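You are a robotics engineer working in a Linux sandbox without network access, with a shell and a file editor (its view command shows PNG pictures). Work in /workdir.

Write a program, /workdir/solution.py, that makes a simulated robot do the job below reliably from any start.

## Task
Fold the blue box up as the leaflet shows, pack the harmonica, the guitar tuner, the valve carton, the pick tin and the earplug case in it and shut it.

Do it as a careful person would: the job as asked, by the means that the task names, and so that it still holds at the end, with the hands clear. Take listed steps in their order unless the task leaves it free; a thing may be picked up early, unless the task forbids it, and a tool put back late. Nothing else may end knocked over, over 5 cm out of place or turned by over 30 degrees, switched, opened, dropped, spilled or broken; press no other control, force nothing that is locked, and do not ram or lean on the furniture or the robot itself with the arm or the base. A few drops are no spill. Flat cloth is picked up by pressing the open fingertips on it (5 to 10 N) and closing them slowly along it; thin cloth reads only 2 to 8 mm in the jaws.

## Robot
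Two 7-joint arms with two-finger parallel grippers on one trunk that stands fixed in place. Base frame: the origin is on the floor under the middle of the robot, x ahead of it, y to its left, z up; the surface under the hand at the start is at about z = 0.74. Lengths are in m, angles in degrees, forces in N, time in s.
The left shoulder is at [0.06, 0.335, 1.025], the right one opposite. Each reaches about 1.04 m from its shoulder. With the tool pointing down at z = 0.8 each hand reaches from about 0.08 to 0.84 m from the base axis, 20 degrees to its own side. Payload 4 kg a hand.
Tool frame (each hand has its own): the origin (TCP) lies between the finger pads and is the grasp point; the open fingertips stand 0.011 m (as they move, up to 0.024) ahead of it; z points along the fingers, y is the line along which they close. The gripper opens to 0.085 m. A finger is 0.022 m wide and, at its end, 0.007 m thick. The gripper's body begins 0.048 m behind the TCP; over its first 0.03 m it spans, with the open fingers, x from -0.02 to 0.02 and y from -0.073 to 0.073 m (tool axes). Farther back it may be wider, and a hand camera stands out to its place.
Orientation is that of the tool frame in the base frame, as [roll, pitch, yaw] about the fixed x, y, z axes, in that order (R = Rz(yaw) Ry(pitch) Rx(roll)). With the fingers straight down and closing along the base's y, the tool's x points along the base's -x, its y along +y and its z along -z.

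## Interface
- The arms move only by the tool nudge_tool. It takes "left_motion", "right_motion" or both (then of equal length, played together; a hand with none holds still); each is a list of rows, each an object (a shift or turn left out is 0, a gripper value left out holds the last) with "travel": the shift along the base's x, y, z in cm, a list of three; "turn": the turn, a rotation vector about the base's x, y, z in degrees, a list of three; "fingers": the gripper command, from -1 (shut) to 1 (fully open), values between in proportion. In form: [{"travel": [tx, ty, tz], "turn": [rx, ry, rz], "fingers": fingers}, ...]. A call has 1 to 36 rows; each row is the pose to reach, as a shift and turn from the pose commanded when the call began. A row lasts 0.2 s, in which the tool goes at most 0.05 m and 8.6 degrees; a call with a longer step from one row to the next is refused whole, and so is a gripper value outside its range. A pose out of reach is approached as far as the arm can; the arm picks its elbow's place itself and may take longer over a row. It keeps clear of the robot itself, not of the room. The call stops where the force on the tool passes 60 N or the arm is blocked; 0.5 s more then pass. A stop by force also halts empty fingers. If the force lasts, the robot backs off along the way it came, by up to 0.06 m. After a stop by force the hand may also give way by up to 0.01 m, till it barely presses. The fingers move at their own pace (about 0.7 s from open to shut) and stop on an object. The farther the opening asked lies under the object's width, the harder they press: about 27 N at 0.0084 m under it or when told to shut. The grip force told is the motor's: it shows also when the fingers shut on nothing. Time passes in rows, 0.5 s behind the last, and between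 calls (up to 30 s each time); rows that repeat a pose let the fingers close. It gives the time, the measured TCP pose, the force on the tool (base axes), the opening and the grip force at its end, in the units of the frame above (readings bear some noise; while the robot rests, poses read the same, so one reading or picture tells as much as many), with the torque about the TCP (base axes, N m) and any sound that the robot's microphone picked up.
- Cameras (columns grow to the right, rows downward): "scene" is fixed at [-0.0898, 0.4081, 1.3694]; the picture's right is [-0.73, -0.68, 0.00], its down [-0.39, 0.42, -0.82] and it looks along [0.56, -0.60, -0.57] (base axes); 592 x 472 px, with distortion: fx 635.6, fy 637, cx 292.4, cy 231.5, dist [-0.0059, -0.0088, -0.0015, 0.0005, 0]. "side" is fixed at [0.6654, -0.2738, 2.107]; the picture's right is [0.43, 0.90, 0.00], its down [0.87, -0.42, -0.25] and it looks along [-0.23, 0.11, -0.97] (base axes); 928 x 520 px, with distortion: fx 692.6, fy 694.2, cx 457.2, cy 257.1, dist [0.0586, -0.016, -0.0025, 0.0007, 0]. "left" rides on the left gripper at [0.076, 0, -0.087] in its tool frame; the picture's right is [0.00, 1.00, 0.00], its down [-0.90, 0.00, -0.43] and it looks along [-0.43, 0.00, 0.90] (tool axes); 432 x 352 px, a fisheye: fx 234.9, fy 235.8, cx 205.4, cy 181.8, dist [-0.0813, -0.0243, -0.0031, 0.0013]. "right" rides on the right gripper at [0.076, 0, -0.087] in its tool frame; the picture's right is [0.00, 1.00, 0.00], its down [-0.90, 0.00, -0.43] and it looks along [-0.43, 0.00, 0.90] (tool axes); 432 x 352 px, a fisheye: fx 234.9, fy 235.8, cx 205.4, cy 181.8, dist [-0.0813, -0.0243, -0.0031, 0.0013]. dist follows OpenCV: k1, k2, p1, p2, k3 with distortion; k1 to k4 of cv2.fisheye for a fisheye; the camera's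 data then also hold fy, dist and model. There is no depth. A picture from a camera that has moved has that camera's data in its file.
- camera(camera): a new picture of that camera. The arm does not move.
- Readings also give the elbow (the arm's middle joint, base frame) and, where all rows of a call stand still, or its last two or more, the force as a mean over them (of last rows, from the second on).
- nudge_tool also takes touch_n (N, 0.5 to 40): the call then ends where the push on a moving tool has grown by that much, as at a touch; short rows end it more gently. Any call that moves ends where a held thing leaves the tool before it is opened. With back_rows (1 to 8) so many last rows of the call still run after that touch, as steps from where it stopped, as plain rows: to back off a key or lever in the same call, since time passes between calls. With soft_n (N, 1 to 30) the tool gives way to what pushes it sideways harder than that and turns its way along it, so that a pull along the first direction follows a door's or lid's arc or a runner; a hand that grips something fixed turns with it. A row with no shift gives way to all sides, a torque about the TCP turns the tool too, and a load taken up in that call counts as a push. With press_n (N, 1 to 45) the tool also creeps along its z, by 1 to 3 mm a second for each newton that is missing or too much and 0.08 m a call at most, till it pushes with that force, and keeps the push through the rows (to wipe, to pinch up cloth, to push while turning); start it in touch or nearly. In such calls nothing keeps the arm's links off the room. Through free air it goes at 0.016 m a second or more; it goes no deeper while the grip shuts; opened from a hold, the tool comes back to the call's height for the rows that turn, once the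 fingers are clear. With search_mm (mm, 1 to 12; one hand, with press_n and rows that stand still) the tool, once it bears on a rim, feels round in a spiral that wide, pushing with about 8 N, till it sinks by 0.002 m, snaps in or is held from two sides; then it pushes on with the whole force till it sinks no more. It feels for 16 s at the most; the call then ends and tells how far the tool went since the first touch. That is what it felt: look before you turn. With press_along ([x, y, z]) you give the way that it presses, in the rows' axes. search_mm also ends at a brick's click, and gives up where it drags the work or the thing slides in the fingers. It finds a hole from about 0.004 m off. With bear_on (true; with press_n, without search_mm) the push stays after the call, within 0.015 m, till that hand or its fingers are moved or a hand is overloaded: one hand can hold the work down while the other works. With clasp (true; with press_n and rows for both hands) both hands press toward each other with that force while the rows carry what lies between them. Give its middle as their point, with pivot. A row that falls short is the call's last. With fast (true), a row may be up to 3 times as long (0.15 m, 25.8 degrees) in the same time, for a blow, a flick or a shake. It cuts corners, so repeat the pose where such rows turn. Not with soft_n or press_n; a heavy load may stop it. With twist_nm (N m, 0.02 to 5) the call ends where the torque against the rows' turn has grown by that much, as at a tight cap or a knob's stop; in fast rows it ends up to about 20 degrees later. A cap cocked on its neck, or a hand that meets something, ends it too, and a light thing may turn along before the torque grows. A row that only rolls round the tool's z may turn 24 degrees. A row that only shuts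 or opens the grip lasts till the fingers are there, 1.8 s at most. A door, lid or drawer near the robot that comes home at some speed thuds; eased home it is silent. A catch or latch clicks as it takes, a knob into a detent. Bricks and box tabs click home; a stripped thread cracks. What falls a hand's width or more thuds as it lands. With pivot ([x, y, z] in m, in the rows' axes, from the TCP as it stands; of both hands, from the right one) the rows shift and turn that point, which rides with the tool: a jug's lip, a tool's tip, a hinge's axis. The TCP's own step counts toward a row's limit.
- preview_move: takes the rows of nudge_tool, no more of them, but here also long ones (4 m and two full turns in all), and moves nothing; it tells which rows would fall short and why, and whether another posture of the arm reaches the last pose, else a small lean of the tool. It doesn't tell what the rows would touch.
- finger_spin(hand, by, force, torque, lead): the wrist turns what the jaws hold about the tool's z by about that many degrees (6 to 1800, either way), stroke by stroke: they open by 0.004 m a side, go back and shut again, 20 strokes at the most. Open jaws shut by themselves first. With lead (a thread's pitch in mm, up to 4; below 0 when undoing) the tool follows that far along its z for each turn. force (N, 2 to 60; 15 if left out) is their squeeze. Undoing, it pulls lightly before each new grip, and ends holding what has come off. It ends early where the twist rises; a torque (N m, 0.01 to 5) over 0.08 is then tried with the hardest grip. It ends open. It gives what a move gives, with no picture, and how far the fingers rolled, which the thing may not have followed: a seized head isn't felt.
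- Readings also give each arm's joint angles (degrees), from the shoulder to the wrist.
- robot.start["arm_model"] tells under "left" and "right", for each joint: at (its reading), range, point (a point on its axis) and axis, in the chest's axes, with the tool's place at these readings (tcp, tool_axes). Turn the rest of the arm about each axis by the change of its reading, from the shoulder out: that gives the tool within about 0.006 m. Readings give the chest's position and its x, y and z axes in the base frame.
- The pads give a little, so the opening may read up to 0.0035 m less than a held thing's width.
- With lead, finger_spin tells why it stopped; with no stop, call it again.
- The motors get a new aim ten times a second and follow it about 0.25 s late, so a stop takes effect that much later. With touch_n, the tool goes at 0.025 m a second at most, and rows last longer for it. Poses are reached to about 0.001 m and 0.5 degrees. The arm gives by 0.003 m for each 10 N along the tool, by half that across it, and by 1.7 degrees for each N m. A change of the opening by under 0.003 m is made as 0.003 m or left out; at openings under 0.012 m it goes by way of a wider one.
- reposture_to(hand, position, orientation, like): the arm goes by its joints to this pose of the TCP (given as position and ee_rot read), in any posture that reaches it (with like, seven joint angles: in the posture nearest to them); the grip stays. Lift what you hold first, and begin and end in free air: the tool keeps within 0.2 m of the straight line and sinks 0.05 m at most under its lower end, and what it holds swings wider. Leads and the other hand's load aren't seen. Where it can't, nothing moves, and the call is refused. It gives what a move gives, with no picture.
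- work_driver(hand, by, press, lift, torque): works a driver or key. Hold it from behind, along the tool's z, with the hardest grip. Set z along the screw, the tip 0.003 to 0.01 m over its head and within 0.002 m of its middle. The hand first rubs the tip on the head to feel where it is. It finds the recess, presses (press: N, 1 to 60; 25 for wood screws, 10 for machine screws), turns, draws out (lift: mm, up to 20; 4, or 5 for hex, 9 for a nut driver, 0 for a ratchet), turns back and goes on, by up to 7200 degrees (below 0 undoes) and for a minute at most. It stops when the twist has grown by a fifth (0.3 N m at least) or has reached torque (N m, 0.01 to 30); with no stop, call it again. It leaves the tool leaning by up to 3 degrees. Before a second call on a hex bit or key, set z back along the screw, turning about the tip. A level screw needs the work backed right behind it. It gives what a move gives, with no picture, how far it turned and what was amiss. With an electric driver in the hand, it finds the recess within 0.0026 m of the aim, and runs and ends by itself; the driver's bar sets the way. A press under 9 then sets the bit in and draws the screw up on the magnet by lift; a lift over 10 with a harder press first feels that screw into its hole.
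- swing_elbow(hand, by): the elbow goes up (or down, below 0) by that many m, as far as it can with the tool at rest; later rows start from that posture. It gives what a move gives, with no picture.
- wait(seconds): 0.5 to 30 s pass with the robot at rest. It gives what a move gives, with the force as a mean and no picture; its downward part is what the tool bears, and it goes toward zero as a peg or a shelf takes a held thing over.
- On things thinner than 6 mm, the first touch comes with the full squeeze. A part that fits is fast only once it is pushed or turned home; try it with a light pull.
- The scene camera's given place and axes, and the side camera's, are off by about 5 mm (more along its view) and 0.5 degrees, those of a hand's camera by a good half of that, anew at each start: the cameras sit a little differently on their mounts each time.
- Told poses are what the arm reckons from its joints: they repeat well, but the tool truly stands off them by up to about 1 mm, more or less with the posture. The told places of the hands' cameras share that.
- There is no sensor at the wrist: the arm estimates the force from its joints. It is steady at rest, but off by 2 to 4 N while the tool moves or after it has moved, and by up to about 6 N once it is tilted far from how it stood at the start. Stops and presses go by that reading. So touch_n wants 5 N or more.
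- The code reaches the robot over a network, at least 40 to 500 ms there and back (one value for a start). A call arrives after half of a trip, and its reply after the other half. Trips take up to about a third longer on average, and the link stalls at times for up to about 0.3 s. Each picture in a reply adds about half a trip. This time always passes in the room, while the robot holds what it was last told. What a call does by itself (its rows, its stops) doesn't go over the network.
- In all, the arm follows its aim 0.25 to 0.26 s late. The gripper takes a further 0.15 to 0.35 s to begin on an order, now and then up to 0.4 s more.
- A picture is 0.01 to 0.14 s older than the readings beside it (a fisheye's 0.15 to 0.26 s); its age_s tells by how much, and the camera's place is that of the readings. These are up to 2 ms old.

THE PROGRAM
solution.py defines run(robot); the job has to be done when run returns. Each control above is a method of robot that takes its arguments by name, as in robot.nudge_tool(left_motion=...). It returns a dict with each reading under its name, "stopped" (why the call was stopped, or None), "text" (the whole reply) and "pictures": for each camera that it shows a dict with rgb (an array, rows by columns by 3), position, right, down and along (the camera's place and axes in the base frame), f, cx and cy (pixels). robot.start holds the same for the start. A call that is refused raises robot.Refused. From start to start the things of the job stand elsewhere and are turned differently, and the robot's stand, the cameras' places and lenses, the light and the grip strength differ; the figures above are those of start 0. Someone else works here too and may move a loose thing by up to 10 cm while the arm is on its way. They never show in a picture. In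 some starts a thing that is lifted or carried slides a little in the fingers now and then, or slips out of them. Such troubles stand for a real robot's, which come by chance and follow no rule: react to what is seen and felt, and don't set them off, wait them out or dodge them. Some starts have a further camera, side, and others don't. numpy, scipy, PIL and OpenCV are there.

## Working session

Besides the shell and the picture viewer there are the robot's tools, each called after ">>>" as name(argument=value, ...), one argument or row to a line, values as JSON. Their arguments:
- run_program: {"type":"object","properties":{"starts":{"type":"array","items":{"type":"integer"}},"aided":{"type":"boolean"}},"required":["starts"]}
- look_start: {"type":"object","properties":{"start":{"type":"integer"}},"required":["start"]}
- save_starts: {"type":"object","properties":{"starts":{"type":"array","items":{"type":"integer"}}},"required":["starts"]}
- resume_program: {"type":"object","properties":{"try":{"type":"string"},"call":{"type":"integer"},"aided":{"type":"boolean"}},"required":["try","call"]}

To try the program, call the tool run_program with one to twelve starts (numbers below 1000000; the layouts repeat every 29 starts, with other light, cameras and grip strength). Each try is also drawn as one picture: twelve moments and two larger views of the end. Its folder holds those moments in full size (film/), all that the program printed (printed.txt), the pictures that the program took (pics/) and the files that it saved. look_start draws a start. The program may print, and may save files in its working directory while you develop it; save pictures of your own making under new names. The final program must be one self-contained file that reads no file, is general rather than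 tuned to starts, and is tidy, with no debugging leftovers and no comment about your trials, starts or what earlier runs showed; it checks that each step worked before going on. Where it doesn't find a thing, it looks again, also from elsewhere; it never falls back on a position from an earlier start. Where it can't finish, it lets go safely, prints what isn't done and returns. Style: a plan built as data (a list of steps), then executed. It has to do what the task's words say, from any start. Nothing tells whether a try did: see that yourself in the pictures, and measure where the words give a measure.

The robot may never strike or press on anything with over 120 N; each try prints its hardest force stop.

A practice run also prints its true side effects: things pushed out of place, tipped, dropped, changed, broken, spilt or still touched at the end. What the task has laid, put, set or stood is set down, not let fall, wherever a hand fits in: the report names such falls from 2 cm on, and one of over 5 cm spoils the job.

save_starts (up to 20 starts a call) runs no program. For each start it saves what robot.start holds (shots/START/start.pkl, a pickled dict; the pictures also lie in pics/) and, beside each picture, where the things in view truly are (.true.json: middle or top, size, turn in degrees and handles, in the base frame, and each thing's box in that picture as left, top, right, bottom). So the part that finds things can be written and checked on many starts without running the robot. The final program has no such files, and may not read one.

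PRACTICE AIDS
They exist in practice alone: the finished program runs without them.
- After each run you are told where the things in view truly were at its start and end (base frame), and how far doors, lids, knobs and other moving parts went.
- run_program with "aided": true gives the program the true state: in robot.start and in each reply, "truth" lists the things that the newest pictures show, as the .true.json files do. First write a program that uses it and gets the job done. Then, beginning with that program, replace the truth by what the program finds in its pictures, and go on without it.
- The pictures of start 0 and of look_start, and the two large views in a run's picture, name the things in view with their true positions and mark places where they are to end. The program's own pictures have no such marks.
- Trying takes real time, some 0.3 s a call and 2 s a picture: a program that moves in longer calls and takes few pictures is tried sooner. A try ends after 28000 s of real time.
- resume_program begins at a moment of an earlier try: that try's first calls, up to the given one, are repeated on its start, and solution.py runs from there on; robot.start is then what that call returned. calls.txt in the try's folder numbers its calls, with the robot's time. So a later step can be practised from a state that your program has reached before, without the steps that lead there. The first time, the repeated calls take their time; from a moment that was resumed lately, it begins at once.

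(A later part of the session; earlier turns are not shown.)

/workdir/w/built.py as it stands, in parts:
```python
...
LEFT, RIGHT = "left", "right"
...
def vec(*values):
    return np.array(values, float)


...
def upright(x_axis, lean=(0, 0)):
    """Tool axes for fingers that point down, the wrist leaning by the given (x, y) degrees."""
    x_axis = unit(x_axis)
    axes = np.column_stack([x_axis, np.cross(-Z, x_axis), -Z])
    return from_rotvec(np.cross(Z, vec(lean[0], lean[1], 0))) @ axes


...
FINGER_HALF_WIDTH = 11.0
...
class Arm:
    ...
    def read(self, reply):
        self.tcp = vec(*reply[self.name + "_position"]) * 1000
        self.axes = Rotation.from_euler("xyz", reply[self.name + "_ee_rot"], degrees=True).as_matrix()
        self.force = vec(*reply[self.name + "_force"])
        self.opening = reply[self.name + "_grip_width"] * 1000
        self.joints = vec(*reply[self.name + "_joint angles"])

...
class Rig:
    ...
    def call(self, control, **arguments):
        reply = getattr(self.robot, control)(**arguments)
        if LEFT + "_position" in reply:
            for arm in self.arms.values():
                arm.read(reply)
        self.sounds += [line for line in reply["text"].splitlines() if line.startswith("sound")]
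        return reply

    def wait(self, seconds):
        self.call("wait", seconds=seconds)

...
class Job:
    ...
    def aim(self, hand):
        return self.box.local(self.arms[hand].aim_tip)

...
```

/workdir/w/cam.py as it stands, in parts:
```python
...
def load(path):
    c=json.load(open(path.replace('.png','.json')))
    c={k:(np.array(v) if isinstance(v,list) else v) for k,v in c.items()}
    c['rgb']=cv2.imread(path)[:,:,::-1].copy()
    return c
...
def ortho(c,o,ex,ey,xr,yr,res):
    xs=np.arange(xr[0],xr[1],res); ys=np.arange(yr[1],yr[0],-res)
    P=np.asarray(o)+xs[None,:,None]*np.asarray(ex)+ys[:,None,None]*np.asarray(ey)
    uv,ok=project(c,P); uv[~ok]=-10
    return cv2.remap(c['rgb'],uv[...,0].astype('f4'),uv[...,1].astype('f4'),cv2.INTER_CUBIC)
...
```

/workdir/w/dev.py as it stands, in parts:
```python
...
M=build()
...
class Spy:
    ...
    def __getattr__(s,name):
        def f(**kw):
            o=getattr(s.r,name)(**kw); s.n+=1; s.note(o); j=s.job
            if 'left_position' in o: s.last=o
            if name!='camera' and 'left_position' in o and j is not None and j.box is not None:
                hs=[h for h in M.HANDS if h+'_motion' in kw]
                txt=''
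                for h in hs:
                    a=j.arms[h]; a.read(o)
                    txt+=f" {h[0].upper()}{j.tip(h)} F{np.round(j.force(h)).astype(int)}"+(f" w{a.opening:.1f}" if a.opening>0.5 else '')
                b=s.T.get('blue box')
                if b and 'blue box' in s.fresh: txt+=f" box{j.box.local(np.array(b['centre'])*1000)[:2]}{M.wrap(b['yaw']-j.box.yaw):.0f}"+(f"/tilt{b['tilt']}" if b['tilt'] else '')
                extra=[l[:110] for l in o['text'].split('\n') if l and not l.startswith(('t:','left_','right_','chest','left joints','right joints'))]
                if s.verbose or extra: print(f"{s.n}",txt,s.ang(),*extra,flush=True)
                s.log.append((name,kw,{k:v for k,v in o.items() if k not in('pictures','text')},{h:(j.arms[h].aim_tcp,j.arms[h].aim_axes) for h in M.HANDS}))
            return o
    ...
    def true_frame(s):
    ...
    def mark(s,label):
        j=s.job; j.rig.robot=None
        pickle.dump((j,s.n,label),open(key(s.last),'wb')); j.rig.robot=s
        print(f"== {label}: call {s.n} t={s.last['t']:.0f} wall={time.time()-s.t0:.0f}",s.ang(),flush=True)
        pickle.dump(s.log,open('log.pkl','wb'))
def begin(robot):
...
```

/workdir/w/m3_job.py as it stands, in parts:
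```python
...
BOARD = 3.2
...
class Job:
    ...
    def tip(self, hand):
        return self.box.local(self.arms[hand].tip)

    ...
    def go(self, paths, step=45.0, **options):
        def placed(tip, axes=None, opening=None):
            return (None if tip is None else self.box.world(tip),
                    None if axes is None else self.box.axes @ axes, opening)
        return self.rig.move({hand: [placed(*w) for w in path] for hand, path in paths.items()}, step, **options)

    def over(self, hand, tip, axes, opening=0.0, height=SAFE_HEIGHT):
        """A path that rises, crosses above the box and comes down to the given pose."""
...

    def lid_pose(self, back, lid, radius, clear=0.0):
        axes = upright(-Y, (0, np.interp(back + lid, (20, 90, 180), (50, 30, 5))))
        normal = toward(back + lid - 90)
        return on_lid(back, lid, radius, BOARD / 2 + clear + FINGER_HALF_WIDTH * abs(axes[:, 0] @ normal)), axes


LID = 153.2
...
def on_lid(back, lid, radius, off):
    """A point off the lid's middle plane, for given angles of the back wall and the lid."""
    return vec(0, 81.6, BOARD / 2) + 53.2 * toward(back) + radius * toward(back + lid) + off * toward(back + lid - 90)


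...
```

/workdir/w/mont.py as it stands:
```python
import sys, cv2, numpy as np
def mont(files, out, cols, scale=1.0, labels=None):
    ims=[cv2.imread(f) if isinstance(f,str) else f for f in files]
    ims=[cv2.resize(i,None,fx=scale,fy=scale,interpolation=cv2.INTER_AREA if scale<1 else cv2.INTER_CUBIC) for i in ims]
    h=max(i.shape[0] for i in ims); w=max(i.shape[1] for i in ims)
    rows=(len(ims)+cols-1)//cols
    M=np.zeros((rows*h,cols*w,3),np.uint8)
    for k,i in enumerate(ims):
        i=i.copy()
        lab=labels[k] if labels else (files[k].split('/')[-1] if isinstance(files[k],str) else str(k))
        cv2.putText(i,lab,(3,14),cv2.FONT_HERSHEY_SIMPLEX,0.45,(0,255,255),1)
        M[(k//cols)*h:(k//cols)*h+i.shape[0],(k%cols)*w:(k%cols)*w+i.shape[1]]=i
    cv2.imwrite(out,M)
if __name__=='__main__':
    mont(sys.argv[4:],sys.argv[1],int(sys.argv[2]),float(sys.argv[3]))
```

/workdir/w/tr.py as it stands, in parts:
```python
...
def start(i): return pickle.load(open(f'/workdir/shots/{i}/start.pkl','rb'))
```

View /workdir/w/a.png

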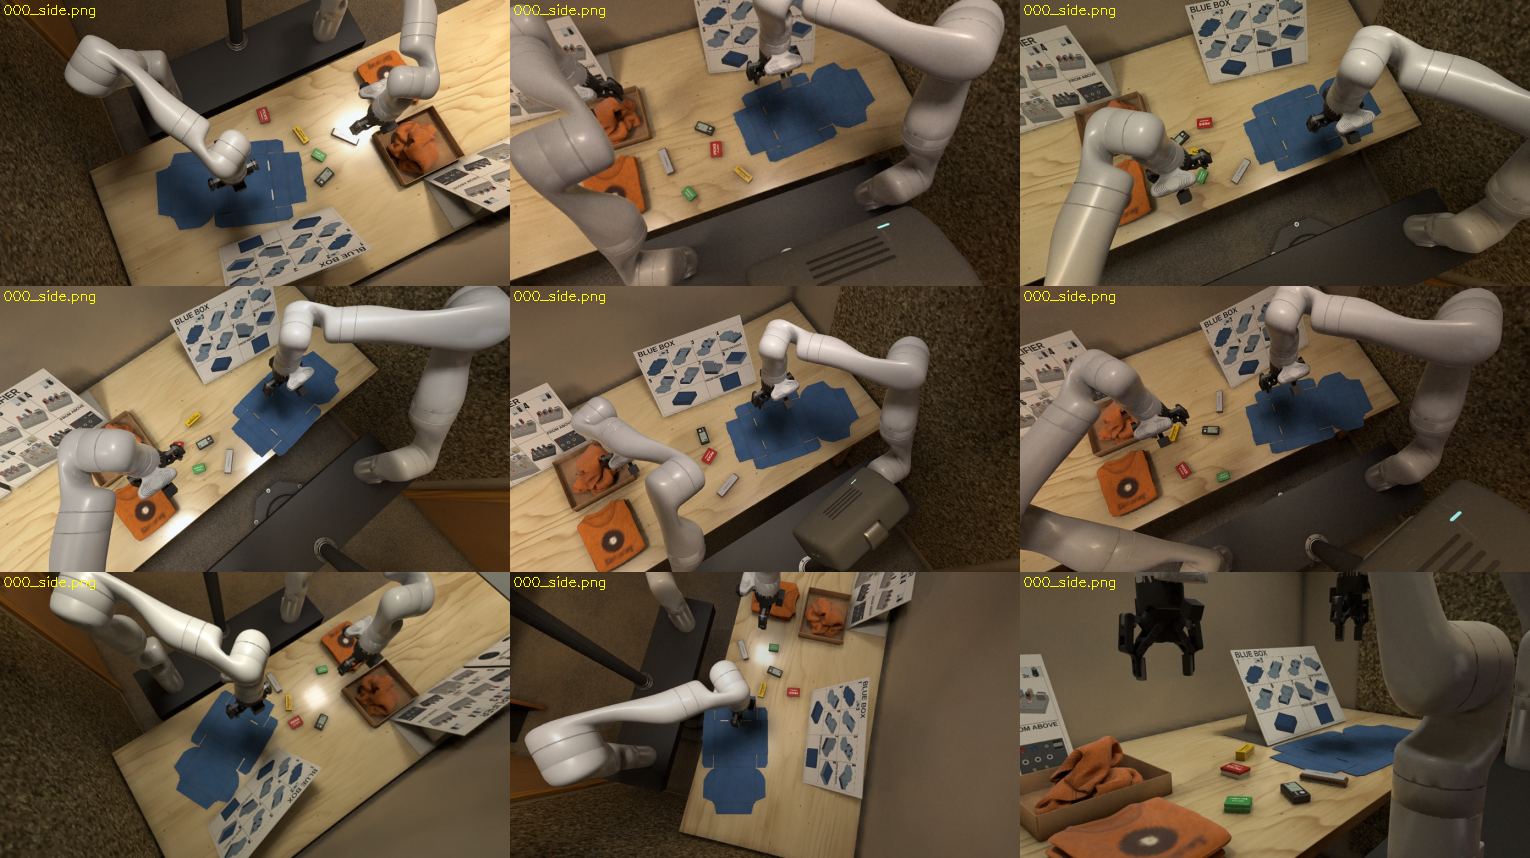

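```bash
cd /workdir; cat > w/orth.py <<'E'
import sys; sys.path.insert(0,'w')
from cam import *
import os
def tile(i,res=0.005):
    ims=[]
    xr,yr=(-0.6,0.9),(0.0,1.05)
    out=None
    for n in ('side','scene','right'):
        p=f'shots/{i}/pics/000_{n}.png'
        if not os.path.exists(p): continue
        im=ortho(load(p),(0,0,0.74),(0,-1,0),(1,0,0),xr,yr,res)
        im=np.clip(im*(110/max(im[im.sum(2)>0].mean(),1)),0,255).astype('u1')
        if out is None: out=im
        else:
            m=out.sum(2)==0; out[m]=im[m]
    out=np.ascontiguousarray(out[:,:,::-1])
    for v in (0,0.335,0.6,0.7): u=int((v-xr[0])/res); cv2.line(out,(u,0),(u,999),(0,255,255) if v==0.6 else (255,255,0),1)
    for v in (0.2,0.5): u=int((yr[1]-v)/res); cv2.line(out,(0,u),(999,u),(255,255,0),1)
    cv2.putText(out,str(i),(3,15),0,0.6,(0,0,255),2)
    return out
T=[tile(i) for i in range(29)]+[np.zeros_like(tile(0))]
cv2.imwrite('w/a.png',np.vstack([np.hstack(T[k:k+5]) for k in range(0,30,5)]))
E
python3 w/orth.py; python3 -c "
import json;d=json.load(open('shots/1/pics/000_side.true.json'));print([ (x['name']) for x in (d if isinstance(d,list) else d['things'])])"
```

```text
['blue box', 'harmonica', 'blue box inside', 'guitar tuner', 'valve carton', 'pick tin', 'earplug case', 'orange t-shirt', 'card tray', 'blue box front wall', 'blue box wall top', 'folded orange t-shirt', 'blue box inner wall', 'blue box left front ear', 'blue box left side', 'folded orange t-shirt']
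```

View /workdir/w/a.png

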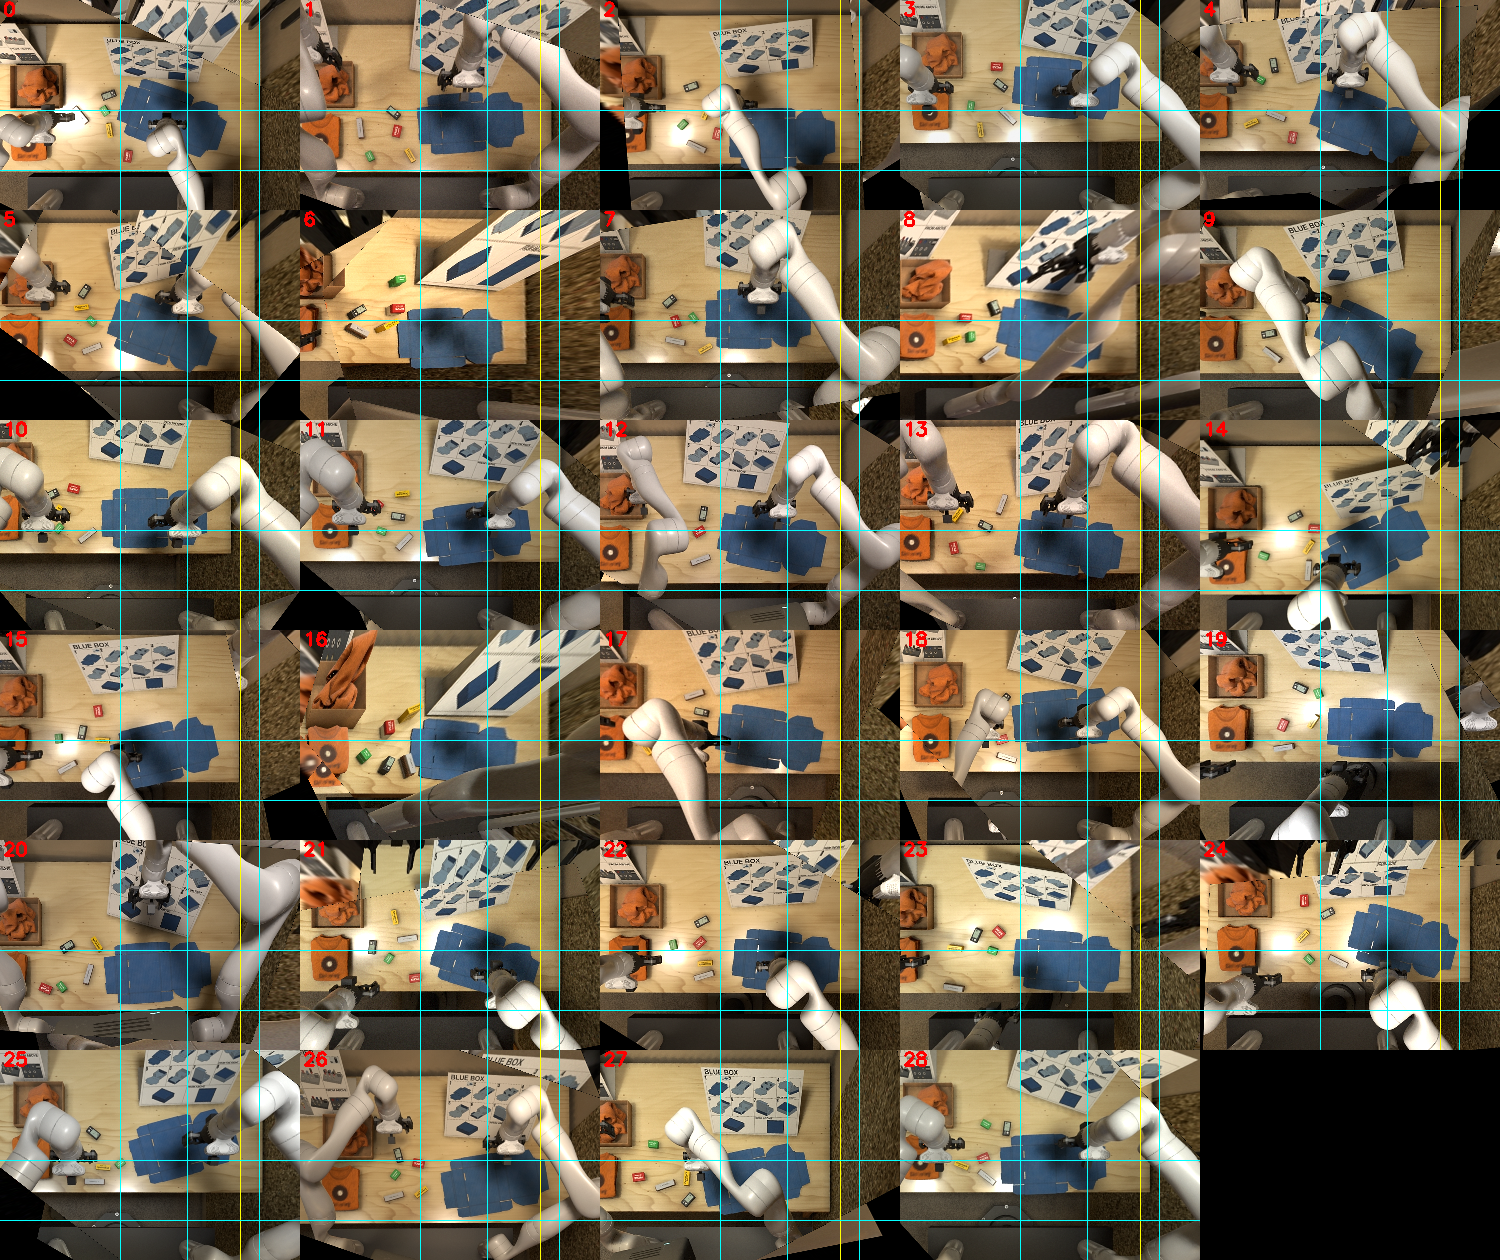

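```bash
cd /workdir; cat > w/swv.py <<'E'
import pickle,numpy as np,sys,glob
np.set_printoptions(precision=2,suppress=True,linewidth=200)
from scipy.spatial.transform import Rotation as R
def sw(o,h):
    s=np.array([.06,.335 if h=='left' else -.335,1.025]); z=R.from_euler('xyz',o[h+'_ee_rot'],degrees=True).as_matrix()[:,2]
    w=np.array(o[h+'_position'])-z*0.309; e=np.array(o[h+'_elbow'])-s; n=(w-s)/np.linalg.norm(w-s)
    up=np.array([0,0,1.])-n*n[2]; up/=np.linalg.norm(up); side=np.cross(up,n)
    return np.degrees(np.arctan2(e@side,e@up)),w
if __name__=='__main__':
  for r in sys.argv[2:]:
    L=pickle.load(open(glob.glob(f'runs/{r}*/log.pkl')[0],'rb'))
    for n,kw,o,a in L[::int(sys.argv[1])]:
        print(r,*[f"{h[0]} sw{sw(o,h)[0]:4.0f} w{sw(o,h)[1]} e{np.array(o[h+'_elbow'])} q{np.round(o[h+'_joint angles']).astype(int)}" for h in ('right','left')])
E
python3 w/swv.py 5 021 030; python3 - <<'E'
import sys,pickle; sys.path.insert(0,'w')
from swv import *
for i in range(29):
    o=pickle.load(open(f'shots/{i}/start.pkl','rb')); print(i,round(sw(o,'right')[0]),np.array(o['right_elbow']),np.array(o['right_position']),round(sw(o,'left')[0]),np.array(o['left_elbow']),np.array(o['left_position']))
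E
```

```text
021 r sw -15 w[ 0.45 -0.11  1.36] e[ 0.22 -0.31  1.41] q[  8  22 -32  81  12  80 139] l sw  18 w[0.48 0.2  1.31] e[0.23 0.36 1.41] q[ -9  25 -38  89  16  72  58]
021 r sw -20 w[ 0.51 -0.35  1.04] e[ 0.36 -0.44  1.3 ] q[-19  50 -25 104  -8  40  12] l sw  38 w[ 0.25 -0.19  1.07] e[0.31 0.07 1.24] q[ 47  60 -44  82  48  57  73]
021 r sw -20 w[ 0.51 -0.35  1.04] e[ 0.36 -0.44  1.3 ] q[-19  50 -26 104  -9  39  12] l sw  38 w[ 0.25 -0.19  1.08] e[0.31 0.07 1.24] q[ 46  60 -44  82  48  58  73]
021 r sw -20 w[ 0.51 -0.35  1.04] e[ 0.36 -0.44  1.3 ] q[-19  50 -26 104  -9  39  12] l sw  40 w[ 0.35 -0.18  1.1 ] e[0.35 0.1  1.23] q[ 40  61 -45  72  46  64  87]
021 r sw -48 w[ 0.62 -0.16  1.08] e[ 0.43 -0.39  1.21] q[ -8  65 -54  75  51  67 134] l sw  11 w[ 0.36 -0.    1.04] e[0.3  0.14 1.31] q[ 39  47 -14 106  -6   3 -43]
021 r sw -47 w[ 0.61 -0.17  1.1 ] e[ 0.43 -0.39  1.22] q[ -8  63 -54  75  50  69 135] l sw  11 w[ 0.36 -0.    1.04] e[0.3  0.14 1.31] q[ 39  47 -14 106  -6   3 -43]
021 r sw -47 w[ 0.58 -0.17  1.11] e[ 0.41 -0.4   1.24] q[-10  60 -55  83  50  66 130] l sw  11 w[ 0.36 -0.    1.04] e[0.3  0.14 1.31] q[ 39  47 -14 106  -6   3 -43]
021 r sw  -9 w[ 0.5  -0.23  1.1 ] e[ 0.33 -0.31  1.34] q[  5  41 -12 103  13  38 -22] l sw  11 w[ 0.36 -0.01  1.04] e[0.3  0.14 1.31] q[ 39  47 -14 106  -6   3 -44]
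021 r sw  -6 w[ 0.37 -0.23  1.1 ] e[ 0.27 -0.3   1.39] q[  9  31 -10 128  14  22 -29] l sw  11 w[ 0.36 -0.    1.04] e[0.3  0.14 1.31] q[ 39  47 -14 106  -6   2 -44]
021 r sw -22 w[ 0.44 -0.35  1.04] e[ 0.33 -0.46  1.32] q[-24  46 -29 118 -12  22  16] l sw   4 w[ 0.56 -0.05  1.1 ] e[0.35 0.13 1.25] q[ 36  58  -4  60   3  62 -42]
021 r sw -22 w[ 0.45 -0.35  1.04] e[ 0.33 -0.46  1.32] q[-24  46 -29 118 -12  22  16] l sw   4 w[ 0.37 -0.13  1.1 ] e[0.25 0.08 1.3 ] q[ 54  49  -4  82   4  49 -62]
021 r sw -22 w[ 0.45 -0.35  1.04] e[ 0.33 -0.46  1.32] q[-24  46 -29 118 -12  22  16] l sw  18 w[0.42 0.04 1.07] e[0.34 0.22 1.32] q[ 23  46 -24 102  27  36  25]
021 r sw -22 w[ 0.45 -0.35  1.04] e[ 0.33 -0.46  1.32] q[-24  46 -29 118 -12  22  16] l sw  18 w[0.42 0.04 1.07] e[0.34 0.22 1.32] q[ 23  46 -24 102  27  36  25]
021 r sw -22 w[ 0.45 -0.35  1.04] e[ 0.33 -0.46  1.32] q[-24  46 -29 118 -12  22  16] l sw  21 w[ 0.43 -0.09  1.14] e[0.32 0.16 1.3 ] q[ 34  49 -26  78  22  56  22]
021 r sw -22 w[ 0.45 -0.35  1.04] e[ 0.33 -0.46  1.32] q[-24  46 -29 118 -12  22  16] l sw  43 w[0.42 0.14 1.02] e[0.42 0.37 1.24] q[ -5  60 -50 113 -25  -1   4]
021 r sw -22 w[ 0.45 -0.35  1.04] e[ 0.33 -0.46  1.32] q[-24  46 -29 118 -12  22  16] l sw  -7 w[ 0.44 -0.15  1.1 ] e[0.26 0.05 1.27] q[ 56  55  10  68  -5  64 -51]
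030 r sw  -2 w[ 0.29 -0.42  1.08] e[ 0.25 -0.42  1.39] q[-24  29  -3 143   5   7  19] l sw   1 w[ 0.45 -0.18  1.15] e[0.28 0.06 1.26] q[ 53  56   1  56 -23  48 -42]
030 r sw  -2 w[ 0.31 -0.42  1.07] e[ 0.26 -0.41  1.38] q[-21  32  -2 140   4   8  18] l sw   2 w[ 0.47 -0.22  1.03] e[0.31 0.02 1.16] q[ 53  71   0  43 -24  43 -41]
030 r sw  -2 w[ 0.31 -0.42  1.07] e[ 0.26 -0.42  1.38] q[-22  31  -2 141   4   7  18] l sw   2 w[ 0.47 -0.22  1.03] e[0.31 0.02 1.16] q[ 53  71   0  43 -24  42 -41]
030 r sw  -2 w[ 0.32 -0.42  1.13] e[ 0.2  -0.39  1.42] q[-22  21  -5 135   2  22  19] l sw   2 w[ 0.47 -0.22  1.03] e[0.31 0.02 1.16] q[ 53  71   0  43 -24  43 -41]
030 r sw  -5 w[ 0.63 -0.4   1.08] e[ 0.39 -0.39  1.28] q[-10  52  -4  78   5  52   6] l sw   2 w[ 0.42 -0.22  1.03] e[0.28 0.01 1.19] q[ 56  67   0  54 -25  36 -41]
030 r sw  -4 w[ 0.63 -0.4   1.08] e[ 0.39 -0.39  1.28] q[-10  52  -4  78   5  52   6] l sw   2 w[ 0.42 -0.22  1.03] e[0.28 0.01 1.19] q[ 56  67   0  54 -25  36 -41]
030 r sw  -4 w[ 0.54 -0.41  1.09] e[ 0.34 -0.4   1.33] q[-12  44  -4  97   5  41   7] l sw   2 w[ 0.42 -0.22  1.03] e[0.28 0.01 1.19] q[ 56  67  -1  54 -25  36 -41]
030 r sw  -4 w[ 0.59 -0.4   1.13] e[ 0.35 -0.39  1.32] q[-11  45  -4  84   4  54   7] l sw   2 w[ 0.46 -0.06  1.06] e[0.31 0.1  1.28] q[ 44  54  -1  81 -25  33 -26]
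030 r sw  10 w[ 0.45 -0.29  1.13] e[ 0.27 -0.26  1.38] q[ 21  32  21 116  30  39 -25] l sw   2 w[ 0.46 -0.06  1.06] e[0.31 0.1  1.28] q[ 44  54  -1  81 -25  33 -26]
0 -26 [ 0.23 -0.41  1.4 ] [ 0.48 -0.25  1.02] 19 [0.26 0.35 1.4 ] [0.51 0.19 1.01]
1 -15 [ 0.22 -0.31  1.41] [ 0.45 -0.11  1.05] -16 [0.24 0.29 1.4 ] [0.54 0.37 1.02]
2 -24 [ 0.28 -0.35  1.38] [ 0.52 -0.16  1.01] 21 [0.25 0.36 1.4 ] [0.51 0.19 1.02]
3 -27 [ 0.29 -0.36  1.37] [ 0.52 -0.16  0.98] 34 [0.24 0.47 1.38] [0.52 0.34 1.01]
4 -19 [ 0.29 -0.3   1.37] [ 0.53 -0.11  1.  ] 25 [0.27 0.42 1.38] [0.55 0.3  0.99]
5 -26 [ 0.27 -0.37  1.39] [ 0.51 -0.18  1.03] 62 [0.35 0.5  1.28] [0.57 0.27 0.97]
6 -11 [ 0.25 -0.26  1.4 ] [ 0.46 -0.05  0.98] 27 [0.27 0.44 1.37] [0.54 0.32 0.97]
7 -25 [ 0.28 -0.34  1.38] [ 0.52 -0.15  1.04] -32 [0.24 0.22 1.39] [0.5  0.37 1.  ]
8 -23 [ 0.29 -0.33  1.38] [ 0.53 -0.13  1.02] 38 [0.2  0.48 1.39] [0.45 0.3  1.04]
9 -22 [ 0.31 -0.29  1.36] [ 0.54 -0.09  0.99] -34 [0.21 0.2  1.4 ] [0.48 0.35 1.04]
10 -16 [ 0.21 -0.32  1.42] [ 0.44 -0.12  1.04] 32 [0.2  0.45 1.4 ] [0.46 0.29 1.05]
11 -33 [ 0.27 -0.42  1.38] [ 0.5  -0.22  0.98] 39 [0.25 0.44 1.38] [0.49 0.23 1.06]
12 -16 [ 0.2  -0.34  1.42] [ 0.44 -0.14  1.07] -24 [0.23 0.23 1.4 ] [0.52 0.33 1.  ]
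13 -15 [ 0.22 -0.31  1.41] [ 0.45 -0.1   1.03] 64 [0.29 0.53 1.31] [0.47 0.28 1.02]
14 -17 [ 0.19 -0.35  1.43] [ 0.43 -0.16  1.08] 14 [0.22 0.36 1.41] [0.49 0.23 1.02]
15 -12 [ 0.24 -0.27  1.4 ] [ 0.46 -0.06  0.99] 28 [0.2  0.43 1.41] [0.47 0.27 1.06]
16 -16 [ 0.21 -0.33  1.42] [ 0.44 -0.13  1.05] -18 [0.22 0.27 1.41] [0.5  0.37 0.99]
17 -12 [ 0.22 -0.29  1.41] [ 0.45 -0.09  1.04] 35 [0.24 0.48 1.38] [0.52 0.35 1.01]
18 -25 [ 0.28 -0.35  1.38] [ 0.52 -0.16  1.  ] 20 [0.24 0.37 1.4 ] [0.5  0.2  1.02]
19 -43 [ 0.26 -0.46  1.37] [ 0.49 -0.24  1.04] 19 [0.23 0.38 1.41] [0.5  0.23 1.03]
20 -21 [ 0.3  -0.3   1.37] [ 0.53 -0.1   0.99] -28 [0.31 0.3  1.36] [0.56 0.48 1.  ]
21 -47 [ 0.24 -0.49  1.37] [ 0.47 -0.28  1.04] 12 [0.17 0.35 1.43] [0.42 0.18 1.07]
22 -44 [ 0.25 -0.47  1.37] [ 0.48 -0.25  1.05] 18 [0.23 0.37 1.41] [0.49 0.23 1.01]
23 -3 [ 0.17 -0.25  1.42] [ 0.38 -0.03  1.04] -24 [0.25 0.24 1.39] [0.53 0.35 0.97]
24 -44 [ 0.22 -0.49  1.38] [ 0.46 -0.28  1.07] 13 [0.2  0.32 1.42] [0.44 0.13 1.05]
25 -40 [ 0.24 -0.45  1.38] [ 0.48 -0.25  1.07] 12 [0.16 0.35 1.43] [0.42 0.18 1.07]
26 -48 [ 0.19 -0.52  1.38] [ 0.44 -0.32  1.08] 18 [0.29 0.28 1.37] [0.54 0.09 1.01]
27 -1 [ 0.17 -0.23  1.42] [ 0.38 -0.    1.03] -14 [0.19 0.3  1.42] [0.48 0.4  1.06]
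28 -24 [ 0.28 -0.35  1.38] [ 0.52 -0.16  1.01] 43 [0.24 0.49 1.37] [0.5  0.32 1.06]
```

```bash
cd /workdir; python3 - <<'E'
p='w/m3_job.py'; s=open(p).read()
old=s[s.index("    def lid_pose"):s.index("\n\nLID = ")]
new='''    def lid_pose(self, back, lid, clear=0.0, overlap=24.0):
        if back + lid < 90:
            spot = on_lid(back, lid, LID, 0) + Y * BOARD / 2 - Z * overlap
        else:
            spot = on_lid(back, lid, LID - overlap, BOARD / 2)
        return spot + Y * (FINGER_HALF_WIDTH + clear), upright(-Y)
'''
s=s.replace(old,new)
open(p,'w').write(s)
p='w/dev.py'; s=open(p).read()
s=s.replace("extra=[l[:110] for l in o['text'].split('\\n') if l and not l.startswith(('t:',","if hs and o['right_elbow'][1]<-0.45: txt+=f\" ELB{o['right_elbow'][1]:.2f}\"\n                extra=[l[:110] for l in o['text'].split('\\n') if l and not l.startswith(('stops so far','hardest press','t:',")
open(p,'w').write(s)
E
cat > solution.py <<'E'
import sys; sys.path.insert(0,'/workdir/w')
from dev import *
globals().update({k:v for k,v in M.__dict__.items() if not k.startswith('__')})
def run(robot):
    s,j,label=begin(robot); s.skip=('front ear','side','inner','wall top','front wall')
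    def look(): s.camera(camera='side'); j.box=s.true_frame()
    look(); s.verbose=True
    j.go({RIGHT:[(vec(0,250,150),upright(-Y),0)]})
    j.rig.call('swing_elbow',hand=RIGHT,by=0.2)
    j.go({RIGHT:j.over(RIGHT,*j.lid_pose(9,0,10))})
    j.go({RIGHT:[j.lid_pose(9,0,-6)]},step=5)
    for part in (((15,15),(25,20)),((40,20),(55,20)),((70,19),(80,15),(90,15))):
        if j.go({RIGHT:[j.lid_pose(*a) for a in part]},step=10): return
    j.rig.wait(20); look()
    j.go({RIGHT:[j.lid_pose(a,0,5) for a in (90,75,60,45,35)]},step=20); look(); s.camera(camera='scene'); s.mark('back')
    j.go({RIGHT:[j.lid_pose(a,12) for a in (40,50,60,77,90)]},step=20)
    j.go({RIGHT:[j.lid_pose(90,a) for a in (20,30,42)]},step=15); look()
    j.go({LEFT:[(j.tip(LEFT)+Z*10,),(vec(-20,-40,70),),(vec(-20,-150,90),)]}); look(); s.mark('half')
    for a in (55,65,72,78,84,90):
        j.go({RIGHT:[j.lid_pose(90,a)]},step=8)
    look(); s.camera(camera='scene'); j.rig.wait(10); s.mark('down')
    j.go({RIGHT:[(j.tip(RIGHT)+Z*10,)]},step=3);look()
    j.go({RIGHT:[j.lid_pose(90,a) for a in (70,50,30,10)]+[j.lid_pose(a,0) for a in (80,60)]},step=20); look(); j.rig.wait(5); s.camera(camera='scene')
E
```

```text
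(no output)
```

>>> resume_program(
  try="030_start1",
  call=238,
  aided=true,
)

```text
start 1: the program ran to its end; ended at 695 s after 33 calls; force stops 0; side effects: spares box is still touched; spares box lid is still touched; spares box roll is still touched; spares box flap is still touched; picture: runs/032_start1/film.png
truly, at the start (base frame, m): blue box middle [0.434, -0.176, 0.741], turned -176.0 degrees; harmonica middle [0.406, 0.305, 0.749], turned 7.0 degrees; blue box inside top [0.434, -0.178, 0.743], turned -176.0 degrees; guitar tuner middle [0.484, 0.14, 0.748], turned -130.0 degrees; valve carton middle [0.27, 0.057, 0.752], turned -149.0 degrees; pick tin middle [0.391, 0.123, 0.749], turned -12.0 degrees; earplug case middle [0.267, 0.257, 0.749], turned -154.0 degrees; orange t-shirt middle [0.615, 0.445, 0.778], its own corners (two of the hem, then the upper outer ends) [[0.603, 0.426, 0.745], [0.612, 0.477, 0.746], [0.585, 0.533, 0.745], [0.676, 0.395, 0.745]], the middle of its top edge [0.608, 0.47, 0.813], 18% lying open; card tray middle [0.615, 0.455, 0.762], turned -90.0 degrees; blue box front wall middle [0.426, -0.068, 0.741], turned to -0.0 degrees (shut 90.0, open 0.0); blue box wall top middle [0.424, -0.038, 0.741], turned to -0.0 degrees (shut 90.0, open 0.0); folded orange t-shirt middle [0.363, 0.49, 0.771], turned -89.0 degrees; blue box inner wall middle [0.422, -0.009, 0.741], turned to -0.0 degrees (shut 90.0, open 0.0); blue box left front ear middle [0.549, -0.06, 0.741], turned to -0.0 degrees (shut 90.0, open 0.0); blue box left side middle [0.557, -0.167, 0.741], turned to 0.0 degrees (shut 90.0, open 0.0); folded orange t-shirt middle [0.373, 0.495, 0.75], turned -91.0 degrees
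truly, at the end (base frame, m): blue box middle [0.446, -0.174, 0.743], turned 179.0 degrees; harmonica middle [0.406, 0.305, 0.749], turned 7.0 degrees; blue box inside top [0.446, -0.176, 0.745], turned 179.0 degrees; guitar tuner middle [0.484, 0.14, 0.748], turned -130.0 degrees; valve carton middle [0.27, 0.057, 0.752], turned -149.0 degrees; pick tin middle [0.391, 0.123, 0.749], turned -12.0 degrees; earplug case middle [0.267, 0.257, 0.749], turned -154.0 degrees; blue box lid flap middle [0.446, -0.173, 0.926], turned to 95.8 degrees (shut 90.0, open 0.0); blue box lid middle [0.445, -0.223, 0.868], turned to 22.4 degrees (shut 90.0, open 0.0); blue box inner wall middle [0.448, -0.099, 0.768], turned to 88.8 degrees (shut 90.0, open 0.0); blue box left side middle [0.543, -0.176, 0.77], turned to 89.4 degrees (shut 90.0, open 0.0); blue box front wall middle [0.448, -0.092, 0.768], turned to 89.8 degrees (shut 90.0, open 0.0); blue box wall top middle [0.448, -0.095, 0.794], turned to 91.7 degrees (shut 90.0, open 0.0); blue box left front ear middle [0.515, -0.097, 0.768], turned to 89.9 degrees (shut 90.0, open 0.0); blue box back wall middle [0.444, -0.255, 0.771], turned to 90.5 degrees (shut 90.0, open 0.0); blue box left back ear middle [0.512, -0.253, 0.771], turned to 90.1 degrees (shut 90.0, open 0.0)
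truly, parts that move: blue box front wall turns from 90 (shut) to 0 (open) degrees: -0 at the start, -0 to 89.8 on the way, 89.8 at the end; blue box wall top turns from 90 (shut) to 0 (open) degrees: -0 at the start, -0 to 91.7 on the way, 91.7 at the end; blue box inner wall turns from 90 (shut) to 0 (open) degrees: -0 at the start, -0 to 88.9 on the way, 88.8 at the end; blue box left front ear turns from 90 (shut) to 0 (open) degrees: -0 at the start, -0 to 90 on the way, 89.9 at the end; blue box left side turns from 90 (shut) to 0 (open) degrees: 0 at the start, 0 to 89.4 on the way, 89.4 at the end; blue box left back ear turns from 90 (shut) to 0 (open) degrees: 87.3 at the start, 87.3 to 90.1 on the way, 90.1 at the end; blue box lid flap turns from 90 (shut) to 0 (open) degrees: 96.9 at the start, 89.4 to 98 on the way, 95.8 at the end; blue box right side turns from 90 (shut) to 0 (open) degrees: 89.2 at the start, 89.2 to 89.2 on the way, 89.2 at the end
.9 109.2] F[2 1 1] box[-0.3 -1.4]-0 bw=31 lbe=87 lid=11 lf=98
245  R[  1.1 164.4 169.2] F[ 0  0 -1] box[ 0.7 -1.4]-0 bw=61 lbe=88 lid=12 lf=98
246  R[  0.9  60.5 180.2] F[ 1 -2 -1] box[ 0.7 -1.4]-0 bw=90 lbe=90 lid=14 lf=98
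247  box[ 0.7 -1.4]-0 bw=90 lbe=90 lid=13 lf=98
249  R[  1.3 268.7  95.6] F[ 0 -2  0] box[0.1 0.3]-0 bw=42 lbe=88 lf=98
== back: call 251 t=662 wall=50 bw=42 lbe=88 lf=98
252  R[  1.   67.5 181.6] F[ 0  0 -1] box[0.1 0.3]-0 bw=90 lbe=90 lid=11 lf=98
253  R[  2.7  35.6 172.7] F[ 6 15 16] box[ 0.9 -4.7]-2 bw=90 lbe=90 lid=24 lf=90 right hand out of reach, approached as far as the arm can: row 5 (row 5: the arm would meet the other arm; sho
255  L[-24.5   3.1   5.8] F[ 1 -6 23] box[0.1 0.3]0 bw=90 lbe=90 lid=24 lf=90 left hand out of reach, approached as far as the arm can: row 1 (row 1: the arm would meet the other arm; shor
== half: call 256 t=669 wall=61 bw=90 lbe=90 lid=24 lf=90
257  R[  0.3  40.  172.6] F[ 5 15 16] box[0.1 0.3]0 bw=90 lbe=90 lid=24 lf=89 right hand out of reach, approached as far as the arm can: row 1 (row 1: the arm would meet the other arm; sho
258  R[  0.3  39.9 172.6] F[ 5 15 16] box[ 0.1 -0.7]0 bw=90 lbe=90 lid=24 lf=89 right hand out of reach, approached as far as the arm can: row 1 (row 1: the arm would meet the other arm; sho
259  R[  0.3  39.8 172.6] F[ 5 14 16] box[ 0.1 -0.7]0 bw=90 lbe=90 lid=24 lf=89 right hand out of reach, approached as far as the arm can: row 1 (row 1: the arm would meet the other arm; sho
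260  R[  0.3  39.7 172.6] F[ 5 14 16] box[ 0.1 -0.7]0 bw=90 lbe=90 lid=24 lf=89 right hand out of reach, approached as far as the arm can: row 1 (row 1: the arm would meet the other arm; sho
261  R[  0.3  39.6 172.5] F[ 5 14 16] box[ 0.1 -0.7]0 bw=90 lbe=90 lid=24 lf=89 right hand out of reach, approached as far as the arm can: row 1 (row 1: the arm would meet the other arm; sho
262  R[  0.3  39.6 172.5] F[ 5 14 16] box[ 0.1 -0.7]0 bw=90 lbe=90 lid=24 lf=89 right hand out of reach, approached as far as the arm can: row 1 (row 1: the arm would meet the other arm; sho
265  box[ 0.4 -0.9]-1 bw=90 lbe=90 lid=24 lf=90
== down: call 265 t=686 wall=82 bw=90 lbe=90 lid=24 lf=90
266  R[  0.8  38.1 175.4] F[ 4 11  3] box[ 0.4 -0.9]-1/tilt1 bw=90 lbe=90 lid=22 lf=96
268  R[  0.3  39.3 175.5] F[ 4 11  3] box[0.1 0.3]-0/tilt1 bw=90 lbe=90 lid=22 lf=96 right hand out of reach, approached as far as the arm can: row 1 (row 1: the arm would meet the other arm; sho
270  box[ 0.1 -0.7]-0/tilt1 bw=90 lbe=90 lid=22 lf=96
```

```bash
cd /workdir; sed -i 's/return spot + Y \* (FINGER_HALF_WIDTH + clear), upright(-Y)/return spot + Y * (FINGER_HALF_WIDTH + clear), upright(Y)/' w/m3_job.py
cat > solution.py <<'E'
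import sys; sys.path.insert(0,'/workdir/w')
from dev import *
globals().update({k:v for k,v in M.__dict__.items() if not k.startswith('__')})
def run(robot):
    s,j,label=begin(robot); s.skip=('front ear','side','inner','wall top','front wall')
    def look(): s.camera(camera='side'); j.box=s.true_frame()
    look(); s.verbose=False
    ax=upright(-X,(0,-25))
    j.go({LEFT:[(j.tip(LEFT)+Z*10,),(vec(-10,-40,80),),(vec(0,-110,80),ax),(vec(0,-105,42),),(vec(0,-90.5,42),)]})
    j.go({RIGHT:[(vec(0,280,130),upright(-X)),(vec(0,280,130),upright(Y))]})
    s.verbose=True
    j.go({RIGHT:[j.lid_pose(40,0,12)]})
    j.go({RIGHT:[j.lid_pose(a,12) for a in (40,50,60,77,90)]},step=20)
    j.go({RIGHT:[j.lid_pose(90,a) for a in (20,30,42)]},step=15); s.camera(camera='side')
    s.mark('half')
    for a in (55,65,72,78,84,90):
        if j.go({RIGHT:[j.lid_pose(90,a)]},step=8): break
    s.camera(camera='side'); s.camera(camera='scene'); j.rig.wait(10); s.mark('down')
    j.go({RIGHT:[(j.tip(RIGHT)+Z*10,)]},step=3);s.camera(camera='side')
    j.go({RIGHT:[j.lid_pose(90,a) for a in (70,50,30,10)]+[j.lid_pose(a,0) for a in (80,60)]},step=20); look(); j.rig.wait(5); s.camera(camera='scene')
E
```

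```text
(no output)
```

>>> resume_program(
  try="032_start1",
  call=251,
  aided=true,
)

```text
start 1: the program ran to its end; ended at 708 s after 22 calls; force stops 0; side effects: spares box front is still touched; picture: runs/033_start1/film.png
truly, at the start (base frame, m): blue box middle [0.434, -0.176, 0.741], turned -176.0 degrees; harmonica middle [0.406, 0.305, 0.749], turned 7.0 degrees; blue box inside top [0.434, -0.178, 0.743], turned -176.0 degrees; guitar tuner middle [0.484, 0.14, 0.748], turned -130.0 degrees; valve carton middle [0.27, 0.057, 0.752], turned -149.0 degrees; pick tin middle [0.391, 0.123, 0.749], turned -12.0 degrees; earplug case middle [0.267, 0.257, 0.749], turned -154.0 degrees; orange t-shirt middle [0.615, 0.445, 0.778], its own corners (two of the hem, then the upper outer ends) [[0.603, 0.426, 0.745], [0.612, 0.477, 0.746], [0.585, 0.533, 0.745], [0.676, 0.395, 0.745]], the middle of its top edge [0.608, 0.47, 0.813], 18% lying open; card tray middle [0.615, 0.455, 0.762], turned -90.0 degrees; blue box front wall middle [0.426, -0.068, 0.741], turned to -0.0 degrees (shut 90.0, open 0.0); blue box wall top middle [0.424, -0.038, 0.741], turned to -0.0 degrees (shut 90.0, open 0.0); folded orange t-shirt middle [0.363, 0.49, 0.771], turned -89.0 degrees; blue box inner wall middle [0.422, -0.009, 0.741], turned to -0.0 degrees (shut 90.0, open 0.0); blue box left front ear middle [0.549, -0.06, 0.741], turned to -0.0 degrees (shut 90.0, open 0.0); blue box left side middle [0.557, -0.167, 0.741], turned to 0.0 degrees (shut 90.0, open 0.0); folded orange t-shirt middle [0.373, 0.495, 0.75], turned -91.0 degrees
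truly, at the end (base frame, m): blue box middle [0.447, -0.182, 0.741], turned -178.0 degrees; harmonica middle [0.406, 0.305, 0.749], turned 7.0 degrees; blue box inside top [0.447, -0.184, 0.743], turned -178.0 degrees; guitar tuner middle [0.484, 0.14, 0.748], turned -130.0 degrees; valve carton middle [0.27, 0.057, 0.752], turned -149.0 degrees; pick tin middle [0.391, 0.123, 0.749], turned -12.0 degrees; earplug case middle [0.267, 0.257, 0.749], turned -154.0 degrees; blue box wall top middle [0.444, -0.104, 0.795], turned to 90.1 degrees (shut 90.0, open 0.0); blue box front wall middle [0.444, -0.101, 0.768], turned to 89.5 degrees (shut 90.0, open 0.0); blue box inner wall middle [0.444, -0.108, 0.768], turned to 89.2 degrees (shut 90.0, open 0.0); blue box left front ear middle [0.511, -0.102, 0.768], turned to 89.6 degrees (shut 90.0, open 0.0); blue box lid middle [0.45, -0.274, 0.857], turned to 54.6 degrees (shut 90.0, open 0.0); blue box right side middle [0.35, -0.186, 0.768], turned to 89.2 degrees (shut 90.0, open 0.0); blue box left side middle [0.543, -0.179, 0.768], turned to 89.2 degrees (shut 90.0, open 0.0); blue box lid flap middle [0.449, -0.232, 0.921], turned to 97.9 degrees (shut 90.0, open 0.0); blue box right lid wing middle [0.36, -0.257, 0.854], turned to 97.7 degrees (shut 90.0, open 0.0)
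truly, parts that move: blue box front wall turns from 90 (shut) to 0 (open) degrees: -0 at the start, -0 to 89.5 on the way, 89.5 at the end; blue box wall top turns from 90 (shut) to 0 (open) degrees: -0 at the start, -0 to 90.4 on the way, 90.1 at the end; blue box inner wall turns from 90 (shut) to 0 (open) degrees: -0 at the start, -0 to 89.2 on the way, 89.2 at the end; blue box left front ear turns from 90 (shut) to 0 (open) degrees: -0 at the start, -0 to 89.6 on the way, 89.6 at the end; blue box left side turns from 90 (shut) to 0 (open) degrees: 0 at the start, 0 to 89.3 on the way, 89.2 at the end; blue box left back ear turns from 90 (shut) to 0 (open) degrees: 87.3 at the start, 87.3 to 90 on the way, 87.8 at the end; blue box lid flap turns from 90 (shut) to 0 (open) degrees: 96.9 at the start, 96.9 to 98 on the way, 97.9 at the end; blue box right side turns from 90 (shut) to 0 (open) degrees: 89.2 at the start, 89.2 to 89.2 on the way, 89.2 at the end
resumed after back
255  R[  0.8 264.3 110.8] F[ 0 -5  1] box[1.1 0.3]-0 llw=96 lf=98 rlw=98
256  R[  0.8  67.3 181.6] F[ 1 -2  1] box[1.1 0.3]-0/tilt1 llw=96 lid=11 lf=98 rlw=98
257  R[  0.9   7.6 151.8] F[ 0 -1  0] box[0.1 0.3]-0 llw=96 lid=41 lf=98 rlw=98
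== half: call 258 t=677 wall=18 llw=96 lid=41 lf=98 rlw=98
259  R[  1.  -12.6 130.4] F[-2 -1  0] box[0.1 0.3]-0 llw=96 lid=54 lf=98 rlw=98
260  R[  0.8 -23.8 111.2] F[ 0 -2  1] box[0.1 0.3]-0 llw=96 lid=64 lf=98 rlw=98
261  R[  1.2 -29.6  96.4] F[-3 -2  2] box[0.1 0.3]-0 llw=96 lid=71 lf=98 rlw=98
262  R[  0.6 -33.7  83.2] F[ 2 -1  1] box[0.1 0.3]-0 llw=96 lid=77 lf=98 rlw=98
263  R[  0.6 -35.8  70.8] F[ 2 -4  0] box[0.1 0.3]-0 llw=96 lid=83 lf=98 rlw=98
264  R[  0.3 -36.2  57. ] F[-1 -2  0] box[0.1 0.3]-0 llw=96 lid=89 lf=98 rlw=98
267  box[0.1 0.3]-0 llw=96 lid=89 lf=98 rlw=98
== down: call 267 t=696 wall=40 llw=96 lid=89 lf=98 rlw=98
268  R[  0.7 -37.   68. ] F[ 0 -4  0] box[0.1 0.3]-0 llw=96 lid=85 lf=98 rlw=98
270  R[  0.9 197.3 156.3] F[ 2 -3 -1] box[0.1 0.3]-0 lid=55 lf=98 rlw=98
272  box[-0.5 -0.4]-0 lid=55 lf=98 rlw=98
```

```bash
cd /workdir; cat > solution.py <<'E'
import sys; sys.path.insert(0,'/workdir/w')
from dev import *
globals().update({k:v for k,v in M.__dict__.items() if not k.startswith('__')})
def run(robot):
    s,j,label=begin(robot); s.skip=('ear','side','inner','wall top','front wall')
    def look(): s.camera(camera='side'); j.box=s.true_frame()
    s.camera(camera='right'); print({k:v.get('now') for k,v in s.T.items() if k in s.fresh and 'now' in v})
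    for k in range(5):
        j.go({RIGHT:[(j.aim(RIGHT)-Z*3,)]},step=3)
    j.rig.wait(20)
    s.camera(camera='right'); print({k:v.get('now') for k,v in s.T.items() if k in s.fresh and 'now' in v})
    j.go({RIGHT:[(vec(0,-36,70),)]},step=3);s.camera(camera='right');print({k:v.get('now') for k,v in s.T.items() if k in s.fresh and 'now' in v})
    print([ {k:v for k,v in t.items() if k!='box'} for n,t in s.T.items() if 'lid' in n][:2])
E
python3 w/mont.py w/a.png 2 1.2 $(ls runs/033_start1/pics/*scene.png)
```

```text
(no output)
```

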